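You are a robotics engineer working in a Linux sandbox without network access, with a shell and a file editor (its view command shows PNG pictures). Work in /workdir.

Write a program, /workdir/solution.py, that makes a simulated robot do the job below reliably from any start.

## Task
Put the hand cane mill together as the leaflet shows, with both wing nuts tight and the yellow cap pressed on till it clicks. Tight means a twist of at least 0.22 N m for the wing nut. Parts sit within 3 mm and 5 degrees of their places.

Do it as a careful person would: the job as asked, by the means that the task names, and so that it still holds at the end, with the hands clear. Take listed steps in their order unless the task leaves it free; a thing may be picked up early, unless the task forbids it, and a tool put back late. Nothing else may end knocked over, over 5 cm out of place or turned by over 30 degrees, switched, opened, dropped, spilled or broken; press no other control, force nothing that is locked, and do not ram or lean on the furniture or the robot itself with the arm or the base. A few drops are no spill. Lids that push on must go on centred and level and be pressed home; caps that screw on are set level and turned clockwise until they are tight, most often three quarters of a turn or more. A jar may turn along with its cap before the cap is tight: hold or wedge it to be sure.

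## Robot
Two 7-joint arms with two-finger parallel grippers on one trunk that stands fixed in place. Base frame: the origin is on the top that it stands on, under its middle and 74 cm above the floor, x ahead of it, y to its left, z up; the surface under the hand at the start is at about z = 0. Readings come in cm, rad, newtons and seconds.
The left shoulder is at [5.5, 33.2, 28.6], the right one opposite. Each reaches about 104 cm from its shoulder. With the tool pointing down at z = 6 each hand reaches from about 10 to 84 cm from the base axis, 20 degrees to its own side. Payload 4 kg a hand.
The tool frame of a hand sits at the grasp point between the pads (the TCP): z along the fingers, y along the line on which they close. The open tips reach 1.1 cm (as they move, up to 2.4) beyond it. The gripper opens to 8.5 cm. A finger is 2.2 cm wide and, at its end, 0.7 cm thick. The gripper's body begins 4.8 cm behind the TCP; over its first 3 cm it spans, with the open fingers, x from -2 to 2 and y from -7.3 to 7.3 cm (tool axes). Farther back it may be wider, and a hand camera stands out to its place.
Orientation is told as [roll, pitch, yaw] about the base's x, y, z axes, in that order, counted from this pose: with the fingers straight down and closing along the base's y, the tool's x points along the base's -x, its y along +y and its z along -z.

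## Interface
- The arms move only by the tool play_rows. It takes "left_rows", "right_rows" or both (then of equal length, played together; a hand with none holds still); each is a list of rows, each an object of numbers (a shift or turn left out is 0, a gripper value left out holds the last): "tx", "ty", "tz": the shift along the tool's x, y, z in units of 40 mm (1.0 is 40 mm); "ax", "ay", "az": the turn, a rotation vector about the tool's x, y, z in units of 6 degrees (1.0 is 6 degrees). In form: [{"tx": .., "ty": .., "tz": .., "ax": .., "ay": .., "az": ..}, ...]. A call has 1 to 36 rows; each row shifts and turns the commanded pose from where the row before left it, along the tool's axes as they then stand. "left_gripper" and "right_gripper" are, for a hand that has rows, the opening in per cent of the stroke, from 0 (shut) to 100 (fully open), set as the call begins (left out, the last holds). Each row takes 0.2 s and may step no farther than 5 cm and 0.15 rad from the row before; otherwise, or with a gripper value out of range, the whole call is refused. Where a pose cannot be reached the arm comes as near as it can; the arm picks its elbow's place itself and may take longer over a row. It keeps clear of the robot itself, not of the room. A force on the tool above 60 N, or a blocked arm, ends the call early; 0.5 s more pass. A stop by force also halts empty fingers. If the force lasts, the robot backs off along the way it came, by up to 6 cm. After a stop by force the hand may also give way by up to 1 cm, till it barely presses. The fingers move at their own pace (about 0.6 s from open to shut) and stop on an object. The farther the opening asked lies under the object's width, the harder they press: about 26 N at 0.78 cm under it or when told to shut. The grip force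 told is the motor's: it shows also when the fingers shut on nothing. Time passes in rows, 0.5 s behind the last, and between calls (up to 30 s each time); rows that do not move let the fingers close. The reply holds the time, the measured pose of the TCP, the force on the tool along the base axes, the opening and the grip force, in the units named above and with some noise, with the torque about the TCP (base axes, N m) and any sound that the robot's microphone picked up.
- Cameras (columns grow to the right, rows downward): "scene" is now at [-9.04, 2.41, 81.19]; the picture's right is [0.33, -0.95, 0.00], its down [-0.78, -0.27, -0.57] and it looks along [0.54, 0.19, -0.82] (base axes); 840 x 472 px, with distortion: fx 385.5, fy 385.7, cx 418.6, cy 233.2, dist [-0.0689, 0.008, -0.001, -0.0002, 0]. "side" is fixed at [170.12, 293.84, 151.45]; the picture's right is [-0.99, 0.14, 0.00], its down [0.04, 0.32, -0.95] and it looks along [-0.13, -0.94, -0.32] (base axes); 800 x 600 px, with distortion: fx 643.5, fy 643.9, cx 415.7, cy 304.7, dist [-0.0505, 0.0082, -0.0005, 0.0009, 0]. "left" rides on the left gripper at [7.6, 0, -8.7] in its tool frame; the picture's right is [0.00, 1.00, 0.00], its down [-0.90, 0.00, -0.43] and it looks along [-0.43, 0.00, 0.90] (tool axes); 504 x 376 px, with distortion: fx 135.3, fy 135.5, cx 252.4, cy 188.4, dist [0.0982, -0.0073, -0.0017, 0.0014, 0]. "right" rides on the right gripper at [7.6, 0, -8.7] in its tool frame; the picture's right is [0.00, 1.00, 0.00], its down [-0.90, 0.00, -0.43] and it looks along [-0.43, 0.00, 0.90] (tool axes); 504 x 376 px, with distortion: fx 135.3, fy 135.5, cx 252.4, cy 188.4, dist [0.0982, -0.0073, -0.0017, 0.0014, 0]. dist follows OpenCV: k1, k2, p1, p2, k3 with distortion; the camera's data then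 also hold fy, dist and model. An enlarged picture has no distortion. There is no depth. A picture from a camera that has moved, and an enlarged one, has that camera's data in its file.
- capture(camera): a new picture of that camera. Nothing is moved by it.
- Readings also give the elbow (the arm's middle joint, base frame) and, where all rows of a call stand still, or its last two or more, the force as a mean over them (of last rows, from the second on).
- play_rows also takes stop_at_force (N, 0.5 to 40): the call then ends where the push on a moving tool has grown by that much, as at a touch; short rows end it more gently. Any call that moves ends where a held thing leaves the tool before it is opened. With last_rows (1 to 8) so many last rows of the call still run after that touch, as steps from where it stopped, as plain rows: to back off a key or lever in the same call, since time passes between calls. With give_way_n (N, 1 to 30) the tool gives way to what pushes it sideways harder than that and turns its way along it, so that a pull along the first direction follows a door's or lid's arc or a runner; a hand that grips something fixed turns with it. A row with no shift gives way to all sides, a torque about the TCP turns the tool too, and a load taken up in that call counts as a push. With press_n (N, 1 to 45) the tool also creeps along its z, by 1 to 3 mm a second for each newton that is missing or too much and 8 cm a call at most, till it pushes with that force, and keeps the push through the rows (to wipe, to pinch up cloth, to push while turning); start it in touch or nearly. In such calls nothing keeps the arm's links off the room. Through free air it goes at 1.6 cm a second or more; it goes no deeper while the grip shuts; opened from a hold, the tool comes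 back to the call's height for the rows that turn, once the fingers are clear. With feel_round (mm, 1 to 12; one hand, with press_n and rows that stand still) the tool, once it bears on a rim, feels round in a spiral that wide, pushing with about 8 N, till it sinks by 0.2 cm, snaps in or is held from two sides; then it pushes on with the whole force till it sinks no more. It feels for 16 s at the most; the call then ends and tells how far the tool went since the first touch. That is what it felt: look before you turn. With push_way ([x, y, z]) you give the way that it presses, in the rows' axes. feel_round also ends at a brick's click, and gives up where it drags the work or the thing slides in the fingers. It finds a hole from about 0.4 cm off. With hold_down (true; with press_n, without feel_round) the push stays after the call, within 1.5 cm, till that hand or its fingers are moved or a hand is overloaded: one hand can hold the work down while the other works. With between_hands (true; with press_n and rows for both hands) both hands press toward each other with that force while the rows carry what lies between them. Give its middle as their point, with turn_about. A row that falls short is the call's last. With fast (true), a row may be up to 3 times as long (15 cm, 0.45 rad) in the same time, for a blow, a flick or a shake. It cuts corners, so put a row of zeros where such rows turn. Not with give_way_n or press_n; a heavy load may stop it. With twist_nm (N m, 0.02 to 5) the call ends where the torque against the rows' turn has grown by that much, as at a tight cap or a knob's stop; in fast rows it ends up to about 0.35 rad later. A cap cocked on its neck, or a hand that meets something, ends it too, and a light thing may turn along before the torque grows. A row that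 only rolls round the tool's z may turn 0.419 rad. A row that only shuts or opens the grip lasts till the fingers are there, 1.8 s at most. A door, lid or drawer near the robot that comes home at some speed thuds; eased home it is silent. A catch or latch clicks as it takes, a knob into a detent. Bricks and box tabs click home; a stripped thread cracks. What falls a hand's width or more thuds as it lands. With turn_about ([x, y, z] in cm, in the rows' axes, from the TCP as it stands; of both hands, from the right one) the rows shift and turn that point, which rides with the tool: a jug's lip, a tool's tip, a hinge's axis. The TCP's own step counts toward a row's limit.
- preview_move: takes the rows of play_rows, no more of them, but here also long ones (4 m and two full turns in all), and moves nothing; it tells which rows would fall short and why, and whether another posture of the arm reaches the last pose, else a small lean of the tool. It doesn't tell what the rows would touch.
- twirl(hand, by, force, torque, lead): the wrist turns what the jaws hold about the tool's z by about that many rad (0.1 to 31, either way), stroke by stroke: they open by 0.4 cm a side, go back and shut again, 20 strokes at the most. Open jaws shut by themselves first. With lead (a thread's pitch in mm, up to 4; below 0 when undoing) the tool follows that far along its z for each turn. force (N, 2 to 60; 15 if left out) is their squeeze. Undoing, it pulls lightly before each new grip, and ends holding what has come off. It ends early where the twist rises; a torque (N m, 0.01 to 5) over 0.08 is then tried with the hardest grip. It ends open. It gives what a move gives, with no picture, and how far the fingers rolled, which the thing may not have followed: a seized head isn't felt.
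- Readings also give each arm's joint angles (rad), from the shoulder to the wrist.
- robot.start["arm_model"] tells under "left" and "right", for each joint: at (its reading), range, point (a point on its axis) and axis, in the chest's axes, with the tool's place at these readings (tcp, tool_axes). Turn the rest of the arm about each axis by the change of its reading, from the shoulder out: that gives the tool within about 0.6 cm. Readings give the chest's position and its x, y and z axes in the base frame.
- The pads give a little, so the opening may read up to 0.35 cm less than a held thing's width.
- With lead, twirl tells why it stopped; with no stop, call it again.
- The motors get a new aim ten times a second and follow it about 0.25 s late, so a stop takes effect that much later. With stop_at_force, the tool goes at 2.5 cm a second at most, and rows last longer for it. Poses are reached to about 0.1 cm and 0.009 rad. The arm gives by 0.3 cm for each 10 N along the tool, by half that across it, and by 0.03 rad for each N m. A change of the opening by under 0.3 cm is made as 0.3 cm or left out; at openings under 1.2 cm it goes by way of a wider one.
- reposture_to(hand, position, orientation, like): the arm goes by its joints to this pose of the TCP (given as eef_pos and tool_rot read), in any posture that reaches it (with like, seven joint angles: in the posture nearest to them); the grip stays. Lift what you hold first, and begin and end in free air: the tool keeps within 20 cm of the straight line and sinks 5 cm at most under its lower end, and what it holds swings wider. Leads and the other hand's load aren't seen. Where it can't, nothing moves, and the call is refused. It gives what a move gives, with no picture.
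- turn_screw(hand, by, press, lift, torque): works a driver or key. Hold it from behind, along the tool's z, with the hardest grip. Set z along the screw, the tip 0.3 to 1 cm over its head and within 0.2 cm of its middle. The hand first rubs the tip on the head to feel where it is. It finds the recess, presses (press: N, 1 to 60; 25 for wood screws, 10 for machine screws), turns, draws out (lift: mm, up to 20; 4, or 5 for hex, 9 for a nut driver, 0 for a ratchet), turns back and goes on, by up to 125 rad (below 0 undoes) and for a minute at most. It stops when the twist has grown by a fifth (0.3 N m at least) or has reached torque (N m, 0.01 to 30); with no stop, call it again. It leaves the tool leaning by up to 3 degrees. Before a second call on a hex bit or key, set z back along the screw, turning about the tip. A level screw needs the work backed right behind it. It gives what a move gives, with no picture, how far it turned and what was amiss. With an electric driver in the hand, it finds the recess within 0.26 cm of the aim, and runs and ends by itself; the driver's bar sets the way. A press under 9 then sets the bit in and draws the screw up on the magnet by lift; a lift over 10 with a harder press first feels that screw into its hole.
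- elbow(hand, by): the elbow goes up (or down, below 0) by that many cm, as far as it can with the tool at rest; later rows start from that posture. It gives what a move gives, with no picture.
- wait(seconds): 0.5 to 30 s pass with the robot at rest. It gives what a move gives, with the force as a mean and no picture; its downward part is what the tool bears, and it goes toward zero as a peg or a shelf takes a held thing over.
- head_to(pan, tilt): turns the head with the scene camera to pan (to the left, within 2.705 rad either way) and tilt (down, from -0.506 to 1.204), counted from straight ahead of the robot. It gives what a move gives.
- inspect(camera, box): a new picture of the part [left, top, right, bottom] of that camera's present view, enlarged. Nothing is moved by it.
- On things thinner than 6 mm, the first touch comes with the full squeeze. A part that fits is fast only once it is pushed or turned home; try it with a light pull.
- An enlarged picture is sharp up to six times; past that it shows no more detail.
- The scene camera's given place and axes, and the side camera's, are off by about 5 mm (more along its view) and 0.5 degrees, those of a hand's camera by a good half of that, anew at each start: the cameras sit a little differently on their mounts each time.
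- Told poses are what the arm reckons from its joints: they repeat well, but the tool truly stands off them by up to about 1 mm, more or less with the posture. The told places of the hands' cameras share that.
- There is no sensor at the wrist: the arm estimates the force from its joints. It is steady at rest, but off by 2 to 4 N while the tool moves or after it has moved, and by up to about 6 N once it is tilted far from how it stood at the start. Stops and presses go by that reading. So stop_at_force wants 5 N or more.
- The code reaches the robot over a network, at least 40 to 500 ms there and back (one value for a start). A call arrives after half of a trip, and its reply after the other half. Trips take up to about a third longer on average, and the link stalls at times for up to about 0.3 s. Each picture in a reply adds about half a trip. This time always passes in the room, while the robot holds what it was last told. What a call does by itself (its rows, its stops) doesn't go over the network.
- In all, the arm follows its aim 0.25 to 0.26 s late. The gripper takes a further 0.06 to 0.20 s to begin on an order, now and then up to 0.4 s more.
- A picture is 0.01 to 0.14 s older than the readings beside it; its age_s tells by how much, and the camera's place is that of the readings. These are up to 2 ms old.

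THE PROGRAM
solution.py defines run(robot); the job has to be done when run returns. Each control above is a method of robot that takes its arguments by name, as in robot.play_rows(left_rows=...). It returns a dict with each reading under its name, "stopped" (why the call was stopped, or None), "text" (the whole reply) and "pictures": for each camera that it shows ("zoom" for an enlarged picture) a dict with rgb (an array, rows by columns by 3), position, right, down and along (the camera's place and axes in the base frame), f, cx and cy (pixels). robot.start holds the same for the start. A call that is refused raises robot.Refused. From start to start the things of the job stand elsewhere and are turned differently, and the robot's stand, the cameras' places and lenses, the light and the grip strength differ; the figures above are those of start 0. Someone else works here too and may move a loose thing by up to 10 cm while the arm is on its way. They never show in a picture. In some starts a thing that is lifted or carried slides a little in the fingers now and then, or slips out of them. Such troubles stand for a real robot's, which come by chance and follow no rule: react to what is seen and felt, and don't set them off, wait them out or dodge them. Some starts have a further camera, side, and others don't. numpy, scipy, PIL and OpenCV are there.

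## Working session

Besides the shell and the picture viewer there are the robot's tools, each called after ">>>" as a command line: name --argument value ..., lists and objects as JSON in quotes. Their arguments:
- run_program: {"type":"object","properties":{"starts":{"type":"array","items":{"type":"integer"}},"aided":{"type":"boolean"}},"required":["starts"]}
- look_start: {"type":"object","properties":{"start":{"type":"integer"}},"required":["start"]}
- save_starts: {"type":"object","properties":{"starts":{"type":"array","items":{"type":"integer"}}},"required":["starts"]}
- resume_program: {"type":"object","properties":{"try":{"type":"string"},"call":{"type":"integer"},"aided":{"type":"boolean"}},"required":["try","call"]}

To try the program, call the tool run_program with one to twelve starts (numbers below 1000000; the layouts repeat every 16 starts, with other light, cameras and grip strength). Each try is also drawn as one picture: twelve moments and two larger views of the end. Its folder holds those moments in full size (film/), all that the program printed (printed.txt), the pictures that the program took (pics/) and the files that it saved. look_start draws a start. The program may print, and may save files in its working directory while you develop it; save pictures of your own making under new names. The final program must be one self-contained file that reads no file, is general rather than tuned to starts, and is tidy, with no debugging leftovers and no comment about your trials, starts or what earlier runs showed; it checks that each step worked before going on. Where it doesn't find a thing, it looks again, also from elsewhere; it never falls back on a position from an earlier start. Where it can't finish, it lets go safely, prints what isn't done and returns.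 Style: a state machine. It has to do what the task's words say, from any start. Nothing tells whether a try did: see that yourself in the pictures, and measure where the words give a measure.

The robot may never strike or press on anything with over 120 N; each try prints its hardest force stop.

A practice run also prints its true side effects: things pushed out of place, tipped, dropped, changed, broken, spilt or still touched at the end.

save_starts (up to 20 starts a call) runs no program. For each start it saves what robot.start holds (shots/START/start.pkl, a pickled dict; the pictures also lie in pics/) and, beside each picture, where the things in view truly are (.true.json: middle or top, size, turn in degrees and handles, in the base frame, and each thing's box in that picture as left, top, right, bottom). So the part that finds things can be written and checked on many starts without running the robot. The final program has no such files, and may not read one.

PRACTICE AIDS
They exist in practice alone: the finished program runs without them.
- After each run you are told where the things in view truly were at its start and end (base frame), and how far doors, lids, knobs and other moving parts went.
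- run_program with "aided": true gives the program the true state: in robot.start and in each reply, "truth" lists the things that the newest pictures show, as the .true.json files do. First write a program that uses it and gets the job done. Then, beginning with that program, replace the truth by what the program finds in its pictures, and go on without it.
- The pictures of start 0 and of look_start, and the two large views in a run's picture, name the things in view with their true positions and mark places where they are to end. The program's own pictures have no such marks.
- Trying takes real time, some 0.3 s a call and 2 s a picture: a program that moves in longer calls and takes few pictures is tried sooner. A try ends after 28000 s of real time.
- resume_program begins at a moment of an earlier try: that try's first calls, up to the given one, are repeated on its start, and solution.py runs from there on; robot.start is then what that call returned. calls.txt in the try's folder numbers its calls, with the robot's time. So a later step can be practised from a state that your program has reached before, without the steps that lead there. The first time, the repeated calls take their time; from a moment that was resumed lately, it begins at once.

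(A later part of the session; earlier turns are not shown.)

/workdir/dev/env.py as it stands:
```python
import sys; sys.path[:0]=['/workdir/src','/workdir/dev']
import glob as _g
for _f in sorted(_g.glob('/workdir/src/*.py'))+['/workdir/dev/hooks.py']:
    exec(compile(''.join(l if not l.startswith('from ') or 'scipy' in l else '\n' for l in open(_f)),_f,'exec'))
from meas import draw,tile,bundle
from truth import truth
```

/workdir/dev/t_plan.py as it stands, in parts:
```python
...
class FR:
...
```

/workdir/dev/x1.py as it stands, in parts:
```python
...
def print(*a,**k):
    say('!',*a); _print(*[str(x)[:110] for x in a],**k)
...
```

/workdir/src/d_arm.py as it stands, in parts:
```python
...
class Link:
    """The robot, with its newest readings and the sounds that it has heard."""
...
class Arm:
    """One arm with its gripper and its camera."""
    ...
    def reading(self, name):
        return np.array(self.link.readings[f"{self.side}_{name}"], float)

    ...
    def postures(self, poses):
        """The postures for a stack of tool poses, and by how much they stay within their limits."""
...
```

>>> run_program --starts '[2,4,5,6,7,8,9]'

```text
start 2: the program ran to its end; ended at 118 s after 39 calls; force stops 0; side effects: none; picture: runs/032_start2/film.png
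truly, at the start (base frame, cm): flanged bush middle [43.4, 4.9, 1.3], turned -1.0 degrees; flanged bush middle [59.6, -23.6, 1.3], turned 90.0 degrees; flanged bush middle [47.0, -13.2, 1.3], turned -23.0 degrees; flanged bush middle [31.0, 23.9, 1.3], turned 165.0 degrees; flanged bush middle [49.9, 6.8, 1.3], turned -32.0 degrees; flanged bush middle [36.5, -25.5, 1.3], turned 127.0 degrees; short-shaft roller middle [20.2, 5.2, 7.7], turned 170.0 degrees; gear middle [32.9, 46.6, 1.2], turned 70.0 degrees; long-shaft roller middle [51.7, -21.8, 9.4], turned -81.0 degrees; gear middle [42.2, 49.8, 1.2], turned -49.0 degrees; short-shaft roller middle [54.9, -12.8, 7.7], turned 96.0 degrees; gear middle [56.5, 32.4, 1.2], turned -57.0 degrees; bearing plate middle [57.1, 9.1, 0.7], turned -94.0 degrees; crank middle [56.1, 61.8, 3.9], turned 30.0 degrees; cane guide middle [22.1, 25.1, 4.5], turned 47.0 degrees; wing nut middle [50.0, 53.2, 0.7], turned 113.0 degrees
truly, at the end (base frame, cm): flanged bush middle [43.4, 4.9, 1.3], turned -1.0 degrees; flanged bush middle [59.6, -23.6, 1.3], turned 90.0 degrees; flanged bush middle [47.0, -13.2, 1.3], turned -23.0 degrees; flanged bush middle [31.0, 23.9, 1.3], turned 165.0 degrees; flanged bush middle [49.9, 6.8, 1.3], turned -32.0 degrees; flanged bush middle [36.5, -25.5, 1.3], turned 127.0 degrees; short-shaft roller middle [20.2, 5.2, 7.7], turned 170.0 degrees; gear middle [32.9, 46.6, 1.2], turned 70.0 degrees; long-shaft roller middle [51.7, -21.8, 9.4], turned -81.0 degrees; gear middle [42.2, 49.8, 1.2], turned -49.0 degrees; short-shaft roller middle [54.9, -12.8, 7.7], turned 96.0 degrees; gear middle [56.5, 32.4, 1.2], turned -57.0 degrees; bearing plate middle [57.1, 9.1, 0.7], turned -94.0 degrees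; crank middle [56.1, 61.8, 3.9], turned 30.0 degrees; cane guide middle [22.1, 25.1, 4.5], turned 47.0 degrees; wing nut middle [50.0, 53.2, 0.7], turned 113.0 degrees

start 4: the program ran to its end; ended at 109 s after 35 calls; force stops 0; side effects: none; picture: runs/032_start4/film.png
truly, at the start (base frame, cm): flanged bush middle [60.8, -3.6, 1.3], turned 84.0 degrees; flanged bush middle [31.2, 11.9, 1.3], turned 48.0 degrees; flanged bush middle [46.4, -20.6, 1.3], turned 160.0 degrees; flanged bush middle [47.3, -7.0, 1.3], turned -171.0 degrees; flanged bush middle [53.6, -4.0, 1.3], turned -99.0 degrees; flanged bush middle [58.6, -11.1, 1.3], turned -158.0 degrees; short-shaft roller middle [37.4, -23.2, 2.6], turned 72.0 degrees; gear middle [24.9, 39.1, 1.2], turned -91.0 degrees; long-shaft roller middle [38.2, 7.3, 9.4], turned 168.0 degrees; gear middle [42.3, 67.4, 1.2], turned 88.0 degrees; short-shaft roller middle [53.8, 4.6, 7.7], turned -151.0 degrees; gear middle [29.4, 53.5, 1.2], turned 156.0 degrees; bearing plate middle [57.7, 30.3, 0.7], turned 88.0 degrees; crank middle [26.4, 69.6, 3.9], turned 53.0 degrees; cane guide middle [51.1, 64.9, 4.5], turned 104.0 degrees; wing nut middle [41.0, 56.0, 0.7], turned -173.0 degrees
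truly, at the end (base frame, cm): flanged bush middle [60.8, -3.6, 1.3], turned 84.0 degrees; flanged bush middle [31.2, 11.9, 1.3], turned 48.0 degrees; flanged bush middle [46.4, -20.6, 1.3], turned 160.0 degrees; flanged bush middle [47.3, -7.0, 1.3], turned -171.0 degrees; flanged bush middle [53.6, -4.0, 1.3], turned -99.0 degrees; flanged bush middle [58.6, -11.1, 1.3], turned -158.0 degrees; short-shaft roller middle [37.4, -23.2, 2.6], turned 72.0 degrees; gear middle [24.9, 39.1, 1.2], turned -91.0 degrees; long-shaft roller middle [38.2, 7.3, 9.4], turned 168.0 degrees; gear middle [42.3, 67.4, 1.2], turned 88.0 degrees; short-shaft roller middle [53.8, 4.6, 7.7], turned -151.0 degrees; gear middle [29.4, 53.5, 1.2], turned 156.0 degrees; bearing plate middle [57.7, 30.3, 0.7], turned 88.0 degrees; crank middle [26.4, 69.6, 3.9], turned 53.0 degrees; cane guide middle [51.1, 64.9, 4.5], turned 104.0 degrees; wing nut middle [41.0, 56.0, 0.7], turned -173.0 degrees

start 5: the program ran to its end; ended at 125 s after 35 calls; force stops 0; side effects: none; picture: runs/032_start5/film.png
truly, at the start (base frame, cm): flanged bush middle [61.4, -5.0, 1.3], turned 93.0 degrees; flanged bush middle [31.0, 21.1, 1.3], turned -146.0 degrees; flanged bush middle [62.8, 28.7, 1.3], turned -120.0 degrees; flanged bush middle [48.5, 5.2, 1.3], turned -77.0 degrees; flanged bush middle [50.4, 22.5, 1.3], turned 51.0 degrees; flanged bush middle [57.7, 5.4, 1.3], turned -141.0 degrees; short-shaft roller middle [45.5, -29.6, 2.6], turned 7.0 degrees; gear middle [43.7, 45.3, 1.2], turned 43.0 degrees; long-shaft roller middle [25.2, 7.4, 9.4], turned 86.0 degrees; gear middle [31.8, 34.8, 1.2], turned -89.0 degrees; short-shaft roller middle [54.5, -10.1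, 7.7], turned -21.0 degrees; gear middle [53.9, 74.1, 1.2], turned -67.0 degrees; bearing plate middle [56.5, 25.0, 0.7], turned 90.0 degrees; crank middle [36.8, 65.0, 3.9], turned 111.0 degrees; cane guide middle [47.2, 56.0, 4.5], turned -154.0 degrees; wing nut middle [32.9, 76.9, 0.7], turned -106.0 degrees
truly, at the end (base frame, cm): flanged bush middle [61.4, -5.0, 1.3], turned 93.0 degrees; flanged bush middle [31.0, 21.1, 1.3], turned -146.0 degrees; flanged bush middle [62.8, 28.7, 1.3], turned -120.0 degrees; flanged bush middle [48.5, 5.2, 1.3], turned -77.0 degrees; flanged bush middle [50.4, 22.5, 1.3], turned 51.0 degrees; flanged bush middle [57.7, 5.4, 1.3], turned -141.0 degrees; short-shaft roller middle [45.5, -29.6, 2.6], turned 7.0 degrees; gear middle [43.7, 45.3, 1.2], turned 43.0 degrees; long-shaft roller middle [25.2, 7.4, 9.4], turned 86.0 degrees; gear middle [31.8, 34.8, 1.2], turned -89.0 degrees; short-shaft roller middle [54.5, -10.1, 7.7], turned -21.0 degrees; gear middle [53.9, 74.1, 1.2], turned -67.0 degrees; bearing plate middle [56.5, 25.0, 0.7], turned 90.0 degrees; crank middle [36.8, 65.0, 3.9], turned 111.0 degrees; cane guide middle [47.2, 56.0, 4.5], turned -154.0 degrees; wing nut middle [32.9, 76.9, 0.7], turned -106.0 degrees

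start 6: the program ran to its end; ended at 122 s after 35 calls; force stops 0; side effects: none; picture: runs/032_start6/film.png
truly, at the start (base frame, cm): flanged bush middle [26.7, 2.0, 1.3], turned -22.0 degrees; flanged bush middle [10.1, 14.0, 1.3], turned -170.0 degrees; flanged bush middle [31.7, -7.2, 1.3], turned -145.0 degrees; flanged bush middle [31.5, -15.6, 1.3], turned 44.0 degrees; flanged bush middle [40.1, -4.6, 1.3], turned -161.0 degrees; flanged bush middle [25.2, -11.1, 1.3], turned -140.0 degrees; short-shaft roller middle [5.9, -19.9, 7.7], turned -90.0 degrees; gear middle [27.6, 44.9, 1.2], turned -73.0 degrees; long-shaft roller middle [34.4, 3.3, 9.4], turned -119.0 degrees; gear middle [41.1, 52.2, 1.2], turned -157.0 degrees; short-shaft roller middle [22.1, -26.2, 7.7], turned -106.0 degrees; gear middle [16.0, 48.9, 1.2], turned -100.0 degrees; bearing plate middle [33.8, 23.0, 0.7], turned 91.0 degrees; crank middle [9.7, 57.2, 3.9], turned 180.0 degrees; cane guide middle [17.1, 75.9, 4.5], turned 58.0 degrees; wing nut middle [30.6, 79.4, 0.7], turned 5.0 degrees
truly, at the end (base frame, cm): flanged bush middle [26.7, 2.0, 1.3], turned -22.0 degrees; flanged bush middle [10.1, 14.0, 1.3], turned -170.0 degrees; flanged bush middle [31.7, -7.2, 1.3], turned -145.0 degrees; flanged bush middle [31.5, -15.6, 1.3], turned 44.0 degrees; flanged bush middle [40.1, -4.6, 1.3], turned -161.0 degrees; flanged bush middle [25.2, -11.1, 1.3], turned -140.0 degrees; short-shaft roller middle [5.9, -19.9, 7.7], turned -90.0 degrees; gear middle [27.6, 44.9, 1.2], turned -73.0 degrees; long-shaft roller middle [34.4, 3.3, 9.4], turned -119.0 degrees; gear middle [41.1, 52.2, 1.2], turned -157.0 degrees; short-shaft roller middle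 [22.1, -26.2, 7.7], turned -106.0 degrees; gear middle [16.0, 48.9, 1.2], turned -100.0 degrees; bearing plate middle [33.8, 23.0, 0.7], turned 91.0 degrees; crank middle [9.7, 57.2, 3.9], turned 180.0 degrees; cane guide middle [17.1, 75.9, 4.5], turned 58.0 degrees; wing nut middle [30.6, 79.4, 0.7], turned 5.0 degrees

start 7: the program ran to its end; ended at 116 s after 40 calls; force stops 0; side effects: none; picture: runs/032_start7/film.png
truly, at the start (base frame, cm): flanged bush middle [39.8, 5.1, 1.3], turned 81.0 degrees; flanged bush middle [39.1, -2.1, 1.3], turned -174.0 degrees; flanged bush middle [50.9, -10.4, 1.3], turned -167.0 degrees; flanged bush middle [18.2, 11.8, 1.3], turned -176.0 degrees; flanged bush middle [45.4, 14.0, 1.3], turned -89.0 degrees; flanged bush middle [8.2, 8.7, 1.3], turned -26.0 degrees; short-shaft roller middle [47.9, 5.2, 7.7], turned -144.0 degrees; gear middle [20.6, 26.4, 1.2], turned -95.0 degrees; long-shaft roller middle [41.1, -8.8, 9.4], turned 83.0 degrees; gear middle [40.2, 55.9, 1.2], turned 179.0 degrees; short-shaft roller middle [35.4, -20.3, 7.7], turned -88.0 degrees; gear middle [26.9, 43.9, 1.2], turned -58.0 degrees; bearing plate middle [45.8, 34.8, 0.7], turned 68.0 degrees; crank middle [44.8, 72.9, 3.9], turned 72.0 degrees; cane guide middle [29.3, 69.1, 4.5], turned -78.0 degrees; wing nut middle [33.5, 79.3, 0.7], turned 24.0 degrees
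truly, at the end (base frame, cm): flanged bush middle [39.8, 5.1, 1.3], turned 81.0 degrees; flanged bush middle [39.1, -2.1, 1.3], turned -174.0 degrees; flanged bush middle [50.9, -10.4, 1.3], turned -167.0 degrees; flanged bush middle [18.2, 11.8, 1.3], turned -176.0 degrees; flanged bush middle [45.4, 14.0, 1.3], turned -89.0 degrees; flanged bush middle [8.2, 8.7, 1.3], turned -26.0 degrees; short-shaft roller middle [47.9, 5.2, 7.7], turned -144.0 degrees; gear middle [20.6, 26.4, 1.2], turned -95.0 degrees; long-shaft roller middle [41.1, -8.8, 9.4], turned 83.0 degrees; gear middle [40.2, 55.9, 1.2], turned 179.0 degrees; short-shaft roller middle [35.4, -20.3, 7.7], turned -88.0 degrees; gear middle [26.9, 43.9, 1.2], turned -58.0 degrees; bearing plate middle [45.8, 34.8, 0.7], turned 68.0 degrees; crank middle [44.8, 72.9, 3.9], turned 72.0 degrees; cane guide middle [29.3, 69.1, 4.5], turned -78.0 degrees; wing nut middle [33.5, 79.3, 0.7], turned 24.0 degrees

start 8: the program ran to its end; ended at 247 s after 80 calls; force stops 0; side effects: none; picture: runs/032_start8/film.png
truly, at the start (base frame, cm): flanged bush middle [44.2, 8.4, 1.3], turned 131.0 degrees; flanged bush middle [57.0, 6.7, 1.3], turned -16.0 degrees; flanged bush middle [44.0, -18.4, 1.3], turned -79.0 degrees; flanged bush middle [19.7, 21.2, 1.3], turned -118.0 degrees; flanged bush middle [57.4, -26.0, 1.3], turned -153.0 degrees; flanged bush middle [34.1, -30.0, 1.3], turned 95.0 degrees; short-shaft roller middle [30.5, 13.1, 2.6], turned 6.0 degrees; gear middle [45.9, 59.8, 1.2], turned 82.0 degrees; long-shaft roller middle [28.1, 26.0, 9.4], turned -109.0 degrees; gear middle [15.6, 34.4, 1.2], turned -93.0 degrees; short-shaft roller middle [50.7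, -7.9, 7.7], turned 138.0 degrees; gear middle [37.0, 62.0, 1.2], turned 42.0 degrees; bearing plate middle [54.4, 25.0, 0.7], turned 92.0 degrees; crank middle [60.7, 70.3, 3.9], turned -104.0 degrees; cane guide middle [34.9, 53.9, 4.5], turned 98.0 degrees; wing nut middle [57.1, 43.3, 0.7], turned -28.0 degrees
truly, at the end (base frame, cm): flanged bush middle [44.2, 8.4, 1.3], turned 131.0 degrees; flanged bush middle [57.0, 6.7, 1.3], turned -16.0 degrees; flanged bush middle [44.0, -18.4, 1.3], turned -79.0 degrees; flanged bush middle [19.7, 21.2, 1.3], turned -118.0 degrees; flanged bush middle [57.4, -26.0, 1.3], turned -153.0 degrees; flanged bush middle [34.1, -30.0, 1.3], turned 95.0 degrees; short-shaft roller middle [30.5, 13.1, 2.6], turned 6.0 degrees; gear middle [45.9, 59.8, 1.2], turned 82.0 degrees; long-shaft roller middle [28.1, 26.0, 9.4], turned -109.0 degrees; gear middle [15.6, 34.4, 1.2], turned -93.0 degrees; short-shaft roller middle [50.7, -7.9, 7.7], turned 138.0 degrees; gear middle [37.0, 62.0, 1.2], turned 42.0 degrees; bearing plate middle [54.4, 25.0, 0.7], turned 92.0 degrees; crank middle [60.7, 70.3, 3.9], turned -104.0 degrees; cane guide middle [34.9, 53.9, 4.5], turned 98.0 degrees; wing nut middle [57.1, 43.3, 0.7], turned -28.0 degrees

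start 9: the program ran to its end; ended at 130 s after 37 calls; force stops 0; side effects: none; picture: runs/032_start9/film.png
truly, at the start (base frame, cm): flanged bush middle [62.5, 34.2, 1.3], turned -30.0 degrees; flanged bush middle [49.8, -14.3, 1.3], turned 102.0 degrees; flanged bush middle [21.2, 20.1, 1.3], turned -139.0 degrees; flanged bush middle [61.6, 17.8, 1.3], turned 126.0 degrees; flanged bush middle [54.0, -8.5, 1.3], turned -154.0 degrees; flanged bush middle [18.4, -21.6, 1.3], turned -158.0 degrees; short-shaft roller middle [50.1, 3.8, 2.6], turned 93.0 degrees; gear middle [29.1, 24.9, 1.2], turned 165.0 degrees; long-shaft roller middle [24.3, 8.6, 9.4], turned 34.0 degrees; gear middle [59.2, 44.2, 1.2], turned -12.0 degrees; short-shaft roller middle [42.6, -3.7, 7.7], turned -89.0 degrees; gear middle [29.8, 74.6, 1.2], turned -78.0 degrees; bearing plate middle [53.3, 21.5, 0.7], turned -84.0 degrees; crank middle [28.6, 47.6, 3.9], turned -71.0 degrees; cane guide middle [41.6, 56.3, 4.5], turned 60.0 degrees; wing nut middle [43.4, 75.9, 0.7], turned 99.0 degrees
truly, at the end (base frame, cm): flanged bush middle [62.5, 34.2, 1.3], turned -30.0 degrees; flanged bush middle [49.8, -14.3, 1.3], turned 102.0 degrees; flanged bush middle [21.2, 20.1, 1.3], turned -139.0 degrees; flanged bush middle [61.6, 17.8, 1.3], turned 126.0 degrees; flanged bush middle [54.0, -8.5, 1.3], turned -154.0 degrees; flanged bush middle [18.4, -21.6, 1.3], turned -158.0 degrees; short-shaft roller middle [50.1, 3.8, 2.6], turned 93.0 degrees; gear middle [29.1, 24.9, 1.2], turned 165.0 degrees; long-shaft roller middle [24.3, 8.6, 9.4], turned 34.0 degrees; gear middle [59.2, 44.2, 1.2], turned -12.0 degrees; short-shaft roller middle [42.6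, -3.7, 7.7], turned -89.0 degrees; gear middle [29.8, 74.6, 1.2], turned -78.0 degrees; bearing plate middle [53.3, 21.5, 0.7], turned -84.0 degrees; crank middle [28.6, 47.6, 3.9], turned -71.0 degrees; cane guide middle [41.6, 56.3, 4.5], turned 60.0 degrees; wing nut middle [43.4, 75.9, 0.7], turned 99.0 degrees
```

>>> run_program --starts '[10,11,12,13,14,15]'

```text
start 10: the program ran to its end; ended at 30 s after 15 calls; force stops 0; side effects: none; picture: runs/033_start10/film.png
truly, at the start (base frame, cm): flanged bush middle [53.6, -13.0, 1.3], turned 103.0 degrees; flanged bush middle [54.2, 23.8, 1.3], turned 172.0 degrees; flanged bush middle [47.5, -23.7, 1.3], turned 90.0 degrees; flanged bush middle [33.9, -26.7, 1.3], turned 131.0 degrees; flanged bush middle [58.5, -3.9, 1.3], turned -67.0 degrees; flanged bush middle [60.9, -16.2, 1.3], turned 54.0 degrees; short-shaft roller middle [46.1, -8.9, 7.7], turned -5.0 degrees; gear middle [48.3, 62.6, 1.2], turned -24.0 degrees; long-shaft roller middle [51.0, 1.8, 9.4], turned -8.0 degrees; gear middle [47.8, 44.2, 1.2], turned 76.0 degrees; short-shaft roller middle [50.7, 11.5, 7.7], turned 47.0 degrees; gear middle [57.9, 40.8, 1.2], turned 49.0 degrees; bearing plate middle [22.1, 23.7, 0.7], turned -119.0 degrees; crank middle [31.6, 47.2, 3.9], turned -177.0 degrees; cane guide middle [61.1, 66.7, 4.5], turned -104.0 degrees; wing nut middle [43.3, 51.3, 0.7], turned 9.0 degrees
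truly, at the end (base frame, cm): flanged bush middle [53.6, -13.0, 1.3], turned 103.0 degrees; flanged bush middle [54.2, 23.8, 1.3], turned 172.0 degrees; flanged bush middle [47.5, -23.7, 1.3], turned 90.0 degrees; flanged bush middle [33.9, -26.7, 1.3], turned 131.0 degrees; flanged bush middle [58.5, -3.9, 1.3], turned -67.0 degrees; flanged bush middle [60.9, -16.2, 1.3], turned 54.0 degrees; short-shaft roller middle [46.1, -8.9, 7.7], turned -5.0 degrees; gear middle [48.3, 62.6, 1.2], turned -24.0 degrees; long-shaft roller middle [51.0, 1.8, 9.4], turned -8.0 degrees; gear middle [47.8, 44.2, 1.2], turned 76.0 degrees; short-shaft roller middle [50.7, 11.5, 7.7], turned 47.0 degrees; gear middle [57.9, 40.8, 1.2], turned 49.0 degrees; bearing plate middle [22.1, 23.7, 0.7], turned -119.0 degrees; crank middle [31.6, 47.2, 3.9], turned -177.0 degrees; cane guide middle [61.1, 66.7, 4.5], turned -104.0 degrees; wing nut middle [43.3, 51.3, 0.7], turned 9.0 degrees
[-0.01 -0.   -1.57] [ 1.87 -0.79  0.99  1.46  0.74  2.04  3.07] (array([ 1.  , -0.02,  1.39,  0.  ,  1.77,  0.  ]), np.float64(0.22812037311547728))
Setback: the left arm did not get there (None)
strayed [-3.85 20.51  3.43] [-0.01 -0.   -1.57] [ 1.86 -0.79  0.99  1.46  0.74  2.05  3.07] (array([ 1.  , -0.02,  1.39,  0.  ,  1.77,  0.  ]), np.float64(0.22812037311547728))
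Setback: the left arm did not get there (None)
strayed [-3.94 20.42  3.51] [-0.01 -0.   -1.57] [ 1.87 -0.8   0.98  1.47  0.74  2.05  3.06] (array([ 1.  , -0.02,  1.39,  0.  ,  1.77,  0.  ]), np.float64(0.22812037311547728))
Setback: the left arm did not get there (None)
strayed [-3.95 20.33  3.55] [-0.02 -0.   -1.56] [ 1.86 -0.8   0.97  1.48  0.75  2.05  3.06] (array([ 1.  , -0.02,  1.39,  0.  ,  1.77,  0.  ]), np.float64(0.22812037311547728))
Setback: the left arm did not get there (None)
strayed [-3.95 20.2   3.63] [-0.02 -0.01 -1.55] [ 1.86 -0.81  0.96  1.48  0.75  2.05  3.07] (array([ 1.  , -0.02,  1.39,  0.  ,  1.77,  0.  ]), np.float64(0.22812037311547728))
Setback: the left arm did not get there (None)
strayed [-4.02 20.28  3.61] [-0.02 -0.01 -1.55] [ 1.86 -0.81  0.96  1.48  0.75  2.05  3.07] (array([ 1.  , -0.02,  1.39,  0.  ,  1.77,  0.  ]), np.float64(0.22812037311547728))
Setback: the left arm did not get there (None)
strayed [-4.05 20.11  3.72] [-0.02 -0.01 -1.54] [ 1.85 -0.81  0.96  1.49  0.75  2.05  3.07] (array([ 1.  , -0.02,  1.39,  0.  ,  1.77,  0.  ]), np.float64(0.22812037311547728))
Setback: the left arm did not get there (None)
strayed [-4.05 20.11  3.72] [-0.02 -0.01 -1.54] [ 1.85 -0.81  0.96  1.49  0.75  2.05  3.07] (array([ 1.  , -0.02,  1.39,  0.  ,  1.77,  0.  ]), np.float64(0.22812037311547728))
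Setback: the left arm did not get there (None)
strayed [-4.12 20.03  3.84] [-0.03 -0.   -1.53] [ 1.86 -0.82  0.94  1.5   0.76  2.05  3.06] (array([ 1.  , -0.02,  1.39,  0.  ,  1.77,  0.  ]), np.float64(0.22812037311547728))
Setback: the left arm did not get there (None)
strayed [-4.13 19.98  3.94] [-0.03 -0.01 -1.53] [ 1.85 -0.82  0.94  1.51  0.76  2.05  3.06] (array([ 1.  , -0.02,  1.39,  0.  ,  1.77,  0.  ]), np.float64(0.22812037311547728))
Setback: the left arm did not get there (None)
strayed [-4.14 19.95  3.99] [-0.03 -0.01 -1.52] [ 1.86 -0.83  0.93  1.51  0.76  2.05  3.06] (array([ 1.  , -0.02,  1.39,  0.  ,  1.77,  0.  ]), np.float64(0.22812037311547728))
Not fitted: bush, bush, bush, cane guide, long roller, short roller, short roller, plate, bush, bush, bush, wi

start 11: the program ran to its end; ended at 127 s after 41 calls; force stops 0; side effects: none; picture: runs/033_start11/film.png
truly, at the start (base frame, cm): flanged bush middle [40.8, -15.5, 1.3], turned -111.0 degrees; flanged bush middle [30.8, 32.7, 1.3], turned -104.0 degrees; flanged bush middle [36.4, -7.6, 1.3], turned 23.0 degrees; flanged bush middle [37.3, -21.1, 1.3], turned 5.0 degrees; flanged bush middle [40.1, 7.6, 1.3], turned -146.0 degrees; flanged bush middle [26.7, 7.7, 1.3], turned -75.0 degrees; short-shaft roller middle [25.2, -18.5, 2.6], turned 75.0 degrees; gear middle [37.0, 49.1, 1.2], turned 165.0 degrees; long-shaft roller middle [31.7, -7.9, 2.6], turned -126.0 degrees; gear middle [20.0, 63.7, 1.2], turned 154.0 degrees; short-shaft roller middle [6.7, 18.5, 7.7], turned -147.0 degrees; gear middle [24.5, 79.5, 1.2], turned 175.0 degrees; bearing plate middle [36.5, 25.0, 0.7], turned 90.0 degrees; crank middle [20.6, 46.6, 3.9], turned -68.0 degrees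; cane guide middle [9.8, 65.7, 4.5], turned 159.0 degrees; wing nut middle [28.4, 45.9, 0.7], turned -78.0 degrees
truly, at the end (base frame, cm): flanged bush middle [40.8, -15.5, 1.3], turned -111.0 degrees; flanged bush middle [30.8, 32.7, 1.3], turned -104.0 degrees; flanged bush middle [36.4, -7.6, 1.3], turned 23.0 degrees; flanged bush middle [37.3, -21.1, 1.3], turned 5.0 degrees; flanged bush middle [40.1, 7.6, 1.3], turned -146.0 degrees; flanged bush middle [26.7, 7.7, 1.3], turned -75.0 degrees; short-shaft roller middle [25.2, -18.5, 2.6], turned 75.0 degrees; gear middle [37.0, 49.1, 1.2], turned 165.0 degrees; long-shaft roller middle [31.7, -7.9, 2.6], turned -126.0 degrees; gear middle [20.0, 63.7, 1.2], turned 154.0 degrees; short-shaft roller middle [6.7, 18.5, 7.7], turned -147.0 degrees; gear middle [24.5, 79.5, 1.2], turned 175.0 degrees; bearing plate middle [36.5, 25.0, 0.7], turned 90.0 degrees; crank middle [20.6, 46.6, 3.9], turned -68.0 degrees; cane guide middle [9.8, 65.7, 4.5], turned 159.0 degrees; wing nut middle [28.4, 45.9, 0.7], turned -78.0 degrees

start 12: the program ran to its end; ended at 105 s after 32 calls; force stops 0; side effects: none; picture: runs/033_start12/film.png
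truly, at the start (base frame, cm): flanged bush middle [29.4, 20.6, 1.3], turned -41.0 degrees; flanged bush middle [20.0, 11.6, 1.3], turned -86.0 degrees; flanged bush middle [54.7, -13.3, 1.3], turned -122.0 degrees; flanged bush middle [59.0, 7.0, 1.3], turned -105.0 degrees; flanged bush middle [49.2, -4.0, 1.3], turned 31.0 degrees; flanged bush middle [33.4, -27.9, 1.3], turned 58.0 degrees; short-shaft roller middle [26.7, 12.9, 2.6], turned 176.0 degrees; gear middle [29.8, 31.2, 1.2], turned -32.0 degrees; long-shaft roller middle [47.5, 4.2, 9.4], turned 77.0 degrees; gear middle [33.3, 47.8, 1.2], turned 96.0 degrees; short-shaft roller middle [41.5, -9.2, 7.7], turned 120.0 degrees; gear middle [26.7, 67.0, 1.2], turned -91.0 degrees; bearing plate middle [57.2, 27.5, 0.7], turned 85.0 degrees; crank middle [55.5, 68.4, 3.9], turned -68.0 degrees; cane guide middle [41.5, 47.8, 4.5], turned -69.0 degrees; wing nut middle [41.9, 79.2, 0.7], turned 179.0 degrees
truly, at the end (base frame, cm): flanged bush middle [29.4, 20.6, 1.3], turned -41.0 degrees; flanged bush middle [20.0, 11.6, 1.3], turned -86.0 degrees; flanged bush middle [54.7, -13.3, 1.3], turned -122.0 degrees; flanged bush middle [59.0, 7.0, 1.3], turned -105.0 degrees; flanged bush middle [49.2, -4.0, 1.3], turned 31.0 degrees; flanged bush middle [33.4, -27.9, 1.3], turned 58.0 degrees; short-shaft roller middle [26.7, 12.9, 2.6], turned 176.0 degrees; gear middle [29.8, 31.2, 1.2], turned -32.0 degrees; long-shaft roller middle [47.5, 4.2, 9.4], turned 77.0 degrees; gear middle [33.3, 47.8, 1.2], turned 96.0 degrees; short-shaft roller middle [41.5, -9.2, 7.7], turned 120.0 degrees; gear middle [26.7, 67.0, 1.2], turned -91.0 degrees; bearing plate middle [57.2, 27.5, 0.7], turned 85.0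 degrees; crank middle [55.5, 68.4, 3.9], turned -68.0 degrees; cane guide middle [41.5, 47.8, 4.5], turned -69.0 degrees; wing nut middle [41.9, 79.2, 0.7], turned 179.0 degrees

start 13: the program ran to its end; ended at 131 s after 40 calls; force stops 0; side effects: none; picture: runs/033_start13/film.png
truly, at the start (base frame, cm): flanged bush middle [54.8, 11.6, 1.3], turned 86.0 degrees; flanged bush middle [16.4, 5.5, 1.3], turned -89.0 degrees; flanged bush middle [27.1, 13.8, 1.3], turned 49.0 degrees; flanged bush middle [46.3, -13.3, 1.3], turned -74.0 degrees; flanged bush middle [54.6, -1.9, 1.3], turned -173.0 degrees; flanged bush middle [55.2, -16.4, 1.3], turned 154.0 degrees; short-shaft roller middle [23.5, -33.1, 7.7], turned -30.0 degrees; gear middle [46.8, 66.5, 1.2], turned -164.0 degrees; long-shaft roller middle [51.3, -30.3, 9.4], turned 179.0 degrees; gear middle [18.6, 16.6, 1.2], turned -31.0 degrees; short-shaft roller middle [38.9, -5.4, 2.6], turned -86.0 degrees; gear middle [54.3, 53.7, 1.2], turned 139.0 degrees; bearing plate middle [46.9, 15.0, 0.7], turned 89.0 degrees; crank middle [34.4, 46.4, 3.9], turned -174.0 degrees; cane guide middle [34.8, 61.2, 4.5], turned -53.0 degrees; wing nut middle [34.6, 54.1, 0.7], turned -132.0 degrees
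truly, at the end (base frame, cm): flanged bush middle [54.8, 11.6, 1.3], turned 86.0 degrees; flanged bush middle [16.4, 5.5, 1.3], turned -89.0 degrees; flanged bush middle [27.1, 13.8, 1.3], turned 49.0 degrees; flanged bush middle [46.3, -13.3, 1.3], turned -74.0 degrees; flanged bush middle [54.6, -1.9, 1.3], turned -173.0 degrees; flanged bush middle [55.2, -16.4, 1.3], turned 154.0 degrees; short-shaft roller middle [23.5, -33.1, 7.7], turned -30.0 degrees; gear middle [46.8, 66.5, 1.2], turned -164.0 degrees; long-shaft roller middle [51.3, -30.3, 9.4], turned 179.0 degrees; gear middle [18.6, 16.6, 1.2], turned -31.0 degrees; short-shaft roller middle [38.9, -5.4, 2.6], turned -86.0 degrees; gear middle [54.3, 53.7, 1.2], turned 139.0 degrees; bearing plate middle [46.9, 15.0, 0.7], turned 89.0 degrees; crank middle [34.4, 46.4, 3.9], turned -174.0 degrees; cane guide middle [34.8, 61.2, 4.5], turned -53.0 degrees; wing nut middle [34.6, 54.1, 0.7], turned -132.0 degrees

start 14: the program ran to its end; ended at 133 s after 43 calls; force stops 0; side effects: none; picture: runs/033_start14/film.png
truly, at the start (base frame, cm): flanged bush middle [44.1, -10.8, 1.3], turned -37.0 degrees; flanged bush middle [20.7, -23.4, 1.3], turned 9.0 degrees; flanged bush middle [8.4, 17.5, 1.3], turned 164.0 degrees; flanged bush middle [41.4, 31.6, 1.3], turned -88.0 degrees; flanged bush middle [34.5, -2.7, 1.3], turned 61.0 degrees; flanged bush middle [18.8, 16.3, 1.3], turned -159.0 degrees; short-shaft roller middle [48.1, -2.7, 7.7], turned 19.0 degrees; gear middle [18.9, 26.9, 1.2], turned -131.0 degrees; long-shaft roller middle [36.4, -11.2, 9.4], turned 49.0 degrees; gear middle [39.3, 53.0, 1.2], turned 178.0 degrees; short-shaft roller middle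 [36.3, -25.3, 7.7], turned -43.0 degrees; gear middle [25.7, 58.9, 1.2], turned 77.0 degrees; bearing plate middle [50.3, 21.2, 0.7], turned 87.0 degrees; crank middle [42.6, 72.0, 3.9], turned -165.0 degrees; cane guide middle [41.5, 40.2, 4.5], turned -7.0 degrees; wing nut middle [44.9, 53.9, 0.7], turned -79.0 degrees
truly, at the end (base frame, cm): flanged bush middle [44.1, -10.8, 1.3], turned -37.0 degrees; flanged bush middle [20.7, -23.4, 1.3], turned 9.0 degrees; flanged bush middle [8.4, 17.5, 1.3], turned 164.0 degrees; flanged bush middle [41.4, 31.6, 1.3], turned -88.0 degrees; flanged bush middle [34.5, -2.7, 1.3], turned 61.0 degrees; flanged bush middle [18.8, 16.3, 1.3], turned -159.0 degrees; short-shaft roller middle [48.1, -2.7, 7.7], turned 19.0 degrees; gear middle [18.9, 26.9, 1.2], turned -131.0 degrees; long-shaft roller middle [36.4, -11.2, 9.4], turned 49.0 degrees; gear middle [39.3, 53.0, 1.2], turned 178.0 degrees; short-shaft roller middle [36.3, -25.3, 7.7], turned -43.0 degrees; gear middle [25.7, 58.9, 1.2], turned 77.0 degrees; bearing plate middle [50.3, 21.2, 0.7], turned 87.0 degrees; crank middle [42.6, 72.0, 3.9], turned -165.0 degrees; cane guide middle [41.5, 40.2, 4.5], turned -7.0 degrees; wing nut middle [44.9, 53.9, 0.7], turned -79.0 degrees

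start 15: the program ran to its end; ended at 30 s after 15 calls; force stops 0; side effects: none; picture: runs/033_start15/film.png
truly, at the start (base frame, cm): flanged bush middle [48.2, -14.5, 1.3], turned 11.0 degrees; flanged bush middle [21.1, 18.5, 1.3], turned -120.0 degrees; flanged bush middle [51.7, -2.4, 1.3], turned -50.0 degrees; flanged bush middle [39.7, -23.3, 1.3], turned 46.0 degrees; flanged bush middle [37.1, 6.6, 1.3], turned -61.0 degrees; flanged bush middle [41.8, 15.0, 1.3], turned -85.0 degrees; short-shaft roller middle [40.3, -10.8, 7.7], turned 62.0 degrees; gear middle [43.5, 55.7, 1.2], turned -152.0 degrees; long-shaft roller middle [12.0, -23.4, 9.4], turned 66.0 degrees; gear middle [18.0, 35.2, 1.2], turned -135.0 degrees; short-shaft roller middle [12.2, 23.8, 7.7], turned -105.0 degrees; gear middle [17.7, 52.6, 1.2], turned 129.0 degrees; bearing plate middle [48.8, 26.7, 0.7], turned 91.0 degrees; crank middle [22.3, 68.1, 3.9], turned 105.0 degrees; cane guide middle [43.1, 72.2, 4.5], turned -156.0 degrees; wing nut middle [33.8, 66.8, 0.7], turned 43.0 degrees
truly, at the end (base frame, cm): flanged bush middle [48.2, -14.5, 1.3], turned 11.0 degrees; flanged bush middle [21.1, 18.5, 1.3], turned -120.0 degrees; flanged bush middle [51.7, -2.4, 1.3], turned -50.0 degrees; flanged bush middle [39.7, -23.3, 1.3], turned 46.0 degrees; flanged bush middle [37.1, 6.6, 1.3], turned -61.0 degrees; flanged bush middle [41.8, 15.0, 1.3], turned -85.0 degrees; short-shaft roller middle [40.3, -10.8, 7.7], turned 62.0 degrees; gear middle [43.5, 55.7, 1.2], turned -152.0 degrees; long-shaft roller middle [12.0, -23.4, 9.4], turned 66.0 degrees; gear middle [18.0, 35.2, 1.2], turned -135.0 degrees; short-shaft roller middle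 [12.2, 23.8, 7.7], turned -105.0 degrees; gear middle [17.7, 52.6, 1.2], turned 129.0 degrees; bearing plate middle [48.8, 26.7, 0.7], turned 91.0 degrees; crank middle [22.3, 68.1, 3.9], turned 105.0 degrees; cane guide middle [43.1, 72.2, 4.5], turned -156.0 degrees; wing nut middle [33.8, 66.8, 0.7], turned 43.0 degrees
[-0.02 -0.   -1.52] [-1.15  0.83 -2.1   1.43  0.81  2.04  3.07] (array([ 1.  , -0.02,  1.39,  0.  ,  1.77,  0.  ]), np.float64(0.22747340526848525))
Setback: the left arm did not get there (None)
strayed [-3.68 21.58  4.57] [-0.02 -0.   -1.52] [-1.15  0.84 -2.12  1.44  0.81  2.05  3.06] (array([ 1.  , -0.02,  1.39,  0.  ,  1.77,  0.  ]), np.float64(0.22747340526848525))
Setback: the left arm did not get there (None)
strayed [-3.61 21.48  4.6 ] [-0.01 -0.   -1.52] [-1.15  0.84 -2.12  1.44  0.81  2.05  3.06] (array([ 1.  , -0.02,  1.39,  0.  ,  1.77,  0.  ]), np.float64(0.22747340526848525))
Setback: the left arm did not get there (None)
strayed [-3.62 21.33  4.7 ] [-0.03 -0.   -1.51] [-1.16  0.84 -2.13  1.45  0.82  2.05  3.07] (array([ 1.  , -0.02,  1.39,  0.  ,  1.77,  0.  ]), np.float64(0.22747340526848525))
Setback: the left arm did not get there (None)
strayed [-3.74 21.28  4.82] [-0.02 -0.   -1.51] [-1.16  0.84 -2.13  1.46  0.82  2.04  3.06] (array([ 1.  , -0.02,  1.39,  0.  ,  1.77,  0.  ]), np.float64(0.22747340526848525))
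Setback: the left arm did not get there (None)
strayed [-3.76 21.17  4.9 ] [-0.03 -0.01 -1.5 ] [-1.17  0.85 -2.14  1.46  0.81  2.04  3.07] (array([ 1.  , -0.02,  1.39,  0.  ,  1.77,  0.  ]), np.float64(0.22747340526848525))
Setback: the left arm did not get there (None)
strayed [-3.82 21.06  4.93] [-0.04 -0.01 -1.49] [-1.16  0.86 -2.16  1.48  0.83  2.05  3.06] (array([ 1.  , -0.02,  1.39,  0.  ,  1.77,  0.  ]), np.float64(0.22747340526848525))
Setback: the left arm did not get there (None)
strayed [-3.91 21.    4.92] [-0.04 -0.01 -1.49] [-1.17  0.86 -2.16  1.48  0.82  2.05  3.06] (array([ 1.  , -0.02,  1.39,  0.  ,  1.77,  0.  ]), np.float64(0.22747340526848525))
Setback: the left arm did not get there (None)
strayed [-3.91 20.87  5.04] [-0.03 -0.01 -1.48] [-1.17  0.86 -2.17  1.48  0.82  2.05  3.06] (array([ 1.  , -0.02,  1.39,  0.  ,  1.77,  0.  ]), np.float64(0.22747340526848525))
Setback: the left arm did not get there (None)
strayed [-3.94 20.76  5.09] [-0.04 -0.01 -1.47] [-1.18  0.87 -2.18  1.49  0.83  2.05  3.07] (array([ 1.  , -0.02,  1.39,  0.  ,  1.77,  0.  ]), np.float64(0.22747340526848525))
Setback: the left arm did not get there (None)
strayed [-4.02 20.69  5.19] [-0.04 -0.01 -1.47] [-1.18  0.87 -2.18  1.5   0.82  2.04  3.06] (array([ 1.  , -0.02,  1.39,  0.  ,  1.77,  0.  ]), np.float64(0.22747340526848525))
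Not fitted: bush, bush, bush, cane guide, long roller, short roller, short roller, plate, bush, bush, bush, wi
```

```bash
cd /workdir && for d in runs/032_* runs/033_*; do echo "$d: $(grep -E 'survey|!|Error' $d/log.txt | tr '\n' ';' | cut -c1-250) $(grep seek $d/log.txt | tail -1) $(grep -c seek $d/log.txt)"; done
```

```text
runs/032_start2: 39 survey 16 18 [] [0.89, 0.94];  0
runs/032_start4: 35 survey 13 18 [] [0.94, 0.95];  0
runs/032_start5: 35 survey 13 18 [] [0.94, 0.96];  0
runs/032_start6: 35 survey 13 18 [] [0.81, 0.86];  0
runs/032_start7: 40 survey 15 18 [] [0.88, 0.84];  0
runs/032_start8: 35 survey 13 17 ['bush'] [0.93, 0.96]; 80 seek 0.55 [51.0 2.0 .00] [] 16
runs/032_start9: 37 survey 14 18 [] [0.92, 0.94];  0
runs/033_start10: ! strayed [-3.79 20.74  3.13] [-0.   -0.   -1.59] [ 1.87 -0.78  1.01  1.44  0.73  2.05  3.06] (array([ 1.  , -0.02,  1.39,  0.  ,  1.77,  0.  ]), np.float64(0.22812037311547728));! Setback: the left arm did not get there (None);! strayed [-3.79 20.79  0
runs/033_start11: 41 survey 16 18 [] [0.89, 0.85];  0
runs/033_start12: 32 survey 12 18 [] [0.92, 0.97];  0
runs/033_start13: 40 survey 14 18 [] [0.9, 0.92];  0
runs/033_start14: 43 survey 17 18 [] [0.87, 0.88];  0
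runs/033_start15: ! strayed [-3.44 21.95  4.27] [-0.01 -0.01 -1.54] [-1.14  0.82 -2.09  1.41  0.81  2.05  3.07] (array([ 1.  , -0.02,  1.39,  0.  ,  1.77,  0.  ]), np.float64(0.22747340526848525));! Setback: the left arm did not get there (None);! strayed [-3.51 21.83  0
```

```bash
cd /workdir && python3 - <<'EOF'
exec(open('/workdir/dev/t_plan.py').read().split("if __name__")[0])
for s in range(16):
    link=Link(FR(s))
    for side in ('left','right'):
        a=Arm(link,side)
        print(s,side[0],a.reading('eef_pos').round(0),a.reading('tool_rot'),a.reading('joint angles'),a.postures(a.pose)[0],end=' | ' if side=='left' else '\n')
print(np.array(link.robot.start['arm_model']['left']['range']).T, link.robot.start['arm_model']['left'].keys())
EOF
grep -h "play_rows\|reposture" runs/033_start10/calls.txt | head -3; head -3 runs/033_start10/log.txt
```

```text
0 l [31. 45. 42.] [0. 0. 0.] [-1.114 -0.094 -0.579  1.562 -0.051  1.658 -2.611] [ 0.441 -0.09   1.577  0.     1.655 -2.701] | 0 r [38.  1. 34.] [ 0.    -0.002  0.   ] [ 0.831  0.377  0.007  1.292 -0.002  1.473  2.318] [ 0.83   0.376  1.292 -0.001  1.472 -2.312]
1 l [41. 22. 36.] [0.    0.    0.002] [-0.653  0.424 -1.431  1.536  0.421  1.545  2.363] [-0.319  0.125  1.564  0.     1.452  2.82 ] | 1 r [36. -9. 39.] [0. 0. 0.] [ 0.641  0.169 -0.021  1.393  0.003  1.58   2.482] [ 0.66   0.169  1.393  0.     1.579 -2.482]
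2 l [48. 40. 36.] [0. 0. 0.] [ 0.138  0.286  0.429  1.37  -0.119  1.51  -2.857] [ 0.163  0.281  1.357  0.     1.504 -2.978] | 2 r [46. -1. 36.] [ 0.002 -0.002  0.   ] [ 0.674  0.487  0.005  1.047 -0.002  1.604  2.473] [ 0.673  0.488  1.046  0.     1.605 -2.468]
3 l [36. 51. 37.] [0. 0. 0.] [-0.154  0.086  0.447  1.587 -0.037  1.477 -2.538] [ 0.552  0.091  1.575  0.     1.475 -2.59 ] | 3 r [38.  2. 30.] [0. 0. 0.] [ 0.867  0.407  0.042  1.381 -0.017  1.354  2.318] [ 0.842  0.408  1.38   0.     1.354 -2.299]
4 l [29. 24. 42.] [0.    0.    0.002] [ 1.292 -0.253  0.667  1.653  0.157  1.688  2.517] [-0.368 -0.164  1.637  0.     1.669  2.772] | 4 r [37. -5. 42.] [0. 0. 0.] [0.733 0.264 0.002 1.197 0.    1.681 2.41 ] [ 0.735  0.263  1.198  0.     1.68  -2.406]
5 l [33. 32. 38.] [0. 0. 0.] [ 1.499 -0.37   1.019  1.744  0.314  1.597  2.639] [-0.036 -0.104  1.719  0.     1.527  3.105] | 5 r [38. -0. 38.] [0. 0. 0.] [ 0.81   0.339  0.017  1.206 -0.007  1.597  2.347] [ 0.801  0.339  1.204  0.     1.598 -2.341]
6 l [17. 66. 33.] [0.    0.    0.002] [-1.005  0.096  0.284  1.689 -0.028  1.358 -1.848] [ 1.256  0.102  1.681  0.     1.358 -1.888] | 6 r [37.  4. 34.] [ 0.002 -0.002  0.   ] [ 0.873  0.424  0.005  1.218 -0.002  1.497  2.274] [ 0.872  0.424  1.218 -0.     1.496 -2.269]
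7 l [42. 48. 41.] [0. 0. 0.] [ 0.058  0.185  0.579  1.349 -0.101  1.635 -2.634] [ 0.392  0.177  1.334  0.     1.63  -2.749] | 7 r [37.  6. 29.] [0. 0. 0.] [ 0.885  0.463 -0.005  1.293  0.002  1.386  2.25 ] [ 0.892  0.462  1.294  0.     1.385 -2.25 ]
8 l [38. 49. 38.] [ 0.002  0.    -0.002] [ 0.033  0.103  0.565  1.539 -0.054  1.515 -2.606] [ 0.459  0.105  1.524  0.002  1.512 -2.681] | 8 r [37.  6. 37.] [0. 0. 0.] [ 0.929  0.45   0.07   1.061 -0.031  1.63   2.272] [ 0.894  0.452  1.06   0.     1.63  -2.248]
9 l [36. 45. 40.] [0.    0.    0.002] [-0.148  0.026  0.246  1.546 -0.005  1.571 -2.747] [ 0.382  0.032  1.539  0.     1.57  -2.762] | 9 r [37.  5. 29.] [0. 0. 0.] [ 0.874  0.443  0.003  1.325 -0.002  1.375  2.271] [ 0.875  0.443  1.325  0.     1.373 -2.266]
10 l [40. 36. 42.] [ 0.    -0.002  0.   ] [ 1.927 -0.525  1.319  1.452  0.522  1.798  2.625] [ 0.097  0.076  1.426 -0.     1.638 -3.044] | 10 r [38. -2. 39.] [ 0.     0.    -0.002] [ 0.773  0.304  0.007  1.237 -0.002  1.6    2.375] [ 0.771  0.305  1.236  0.     1.601 -2.369]
11 l [50. 48. 35.] [0. 0. 0.] [ 0.042  0.386  0.581  1.295 -0.208  1.522 -2.625] [ 0.328  0.362  1.279  0.     1.501 -2.814] | 11 r [38.  2. 34.] [0. 0. 0.] [ 0.841  0.379  0.021  1.292 -0.009  1.471  2.32 ] [ 0.832  0.381  1.288  0.     1.473 -2.31 ]
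12 l [41. 43. 41.] [0.    0.    0.002] [ 0.408  0.117  0.798  1.449 -0.084  1.611 -2.759] [ 0.271  0.107  1.429  0.     1.606 -2.872] | 12 r [46.  0. 38.] [0. 0. 0.] [ 0.67   0.522 -0.049  0.934  0.024  1.688  2.431] [ 0.697  0.52   0.933  0.     1.688 -2.444]
13 l [32. 19. 42.] [0. 0. 0.] [ 0.538 -0.044  0.061  1.536  0.003  1.651  2.663] [-0.478 -0.043  1.535  0.     1.65   2.663] | 13 r [37. -8. 34.] [0. 0. 0.] [ 0.459  0.227 -0.29   1.503  0.066  1.422  2.389] [ 0.687  0.211  1.512  0.     1.419 -2.454]
14 l [46. 48. 34.] [0. 0. 0.] [ 0.049  0.3    0.562  1.438 -0.159  1.449 -2.63 ] [ 0.349  0.284  1.424  0.     1.434 -2.793] | 14 r [45. -7. 39.] [0. 0. 0.] [ 0.38   0.414 -0.353  1.084  0.14   1.665  2.45 ] [ 0.586  0.389  1.095  0.     1.658 -2.556]
15 l [42. 34. 40.] [-0.002 -0.001  0.   ] [-1.011  0.527 -1.648  1.417  0.534  1.74   2.594] [ 0.042  0.111  1.442 -0.002  1.588 -3.099] | 15 r [37. -4. 36.] [-0.002  0.     0.   ] [0.744 0.276 0.    1.372 0.002 1.494 2.398] [ 0.748  0.276  1.371 -0.001  1.495 -2.394]
[[-3.054 -2.199 -3.054  0.035 -3.054 -2.042 -3.054]
 [ 3.054  2.199  3.054  2.531  3.054  2.042  3.054]] dict_keys(['at', 'range', 'point', 'axis', 'slides', 'tcp', 'tool_axes'])
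1 2.8 s play_rows
2 4.3 s play_rows
3 5.8 s play_rows
! strayed [-3.79 20.74  3.13] [-0.   -0.   -1.59] [ 1.87 -0.78  1.01  1.44  0.73  2.05  3.06] (array([ 1.  , -0.02,  1.39,  0.  ,  1.77,  0.  ]), np.float64(0.22812037311547728))
! Setback: the left arm did not get there (None)
! strayed [-3.79 20.79  3.22] [-0.   -0.   -1.58] [ 1.88 -0.78  1.01  1.44  0.74  2.05  3.06] (array([ 1.  , -0.02,  1.39,  0.  ,  1.77,  0.  ]), np.float64(0.22812037311547728))
```

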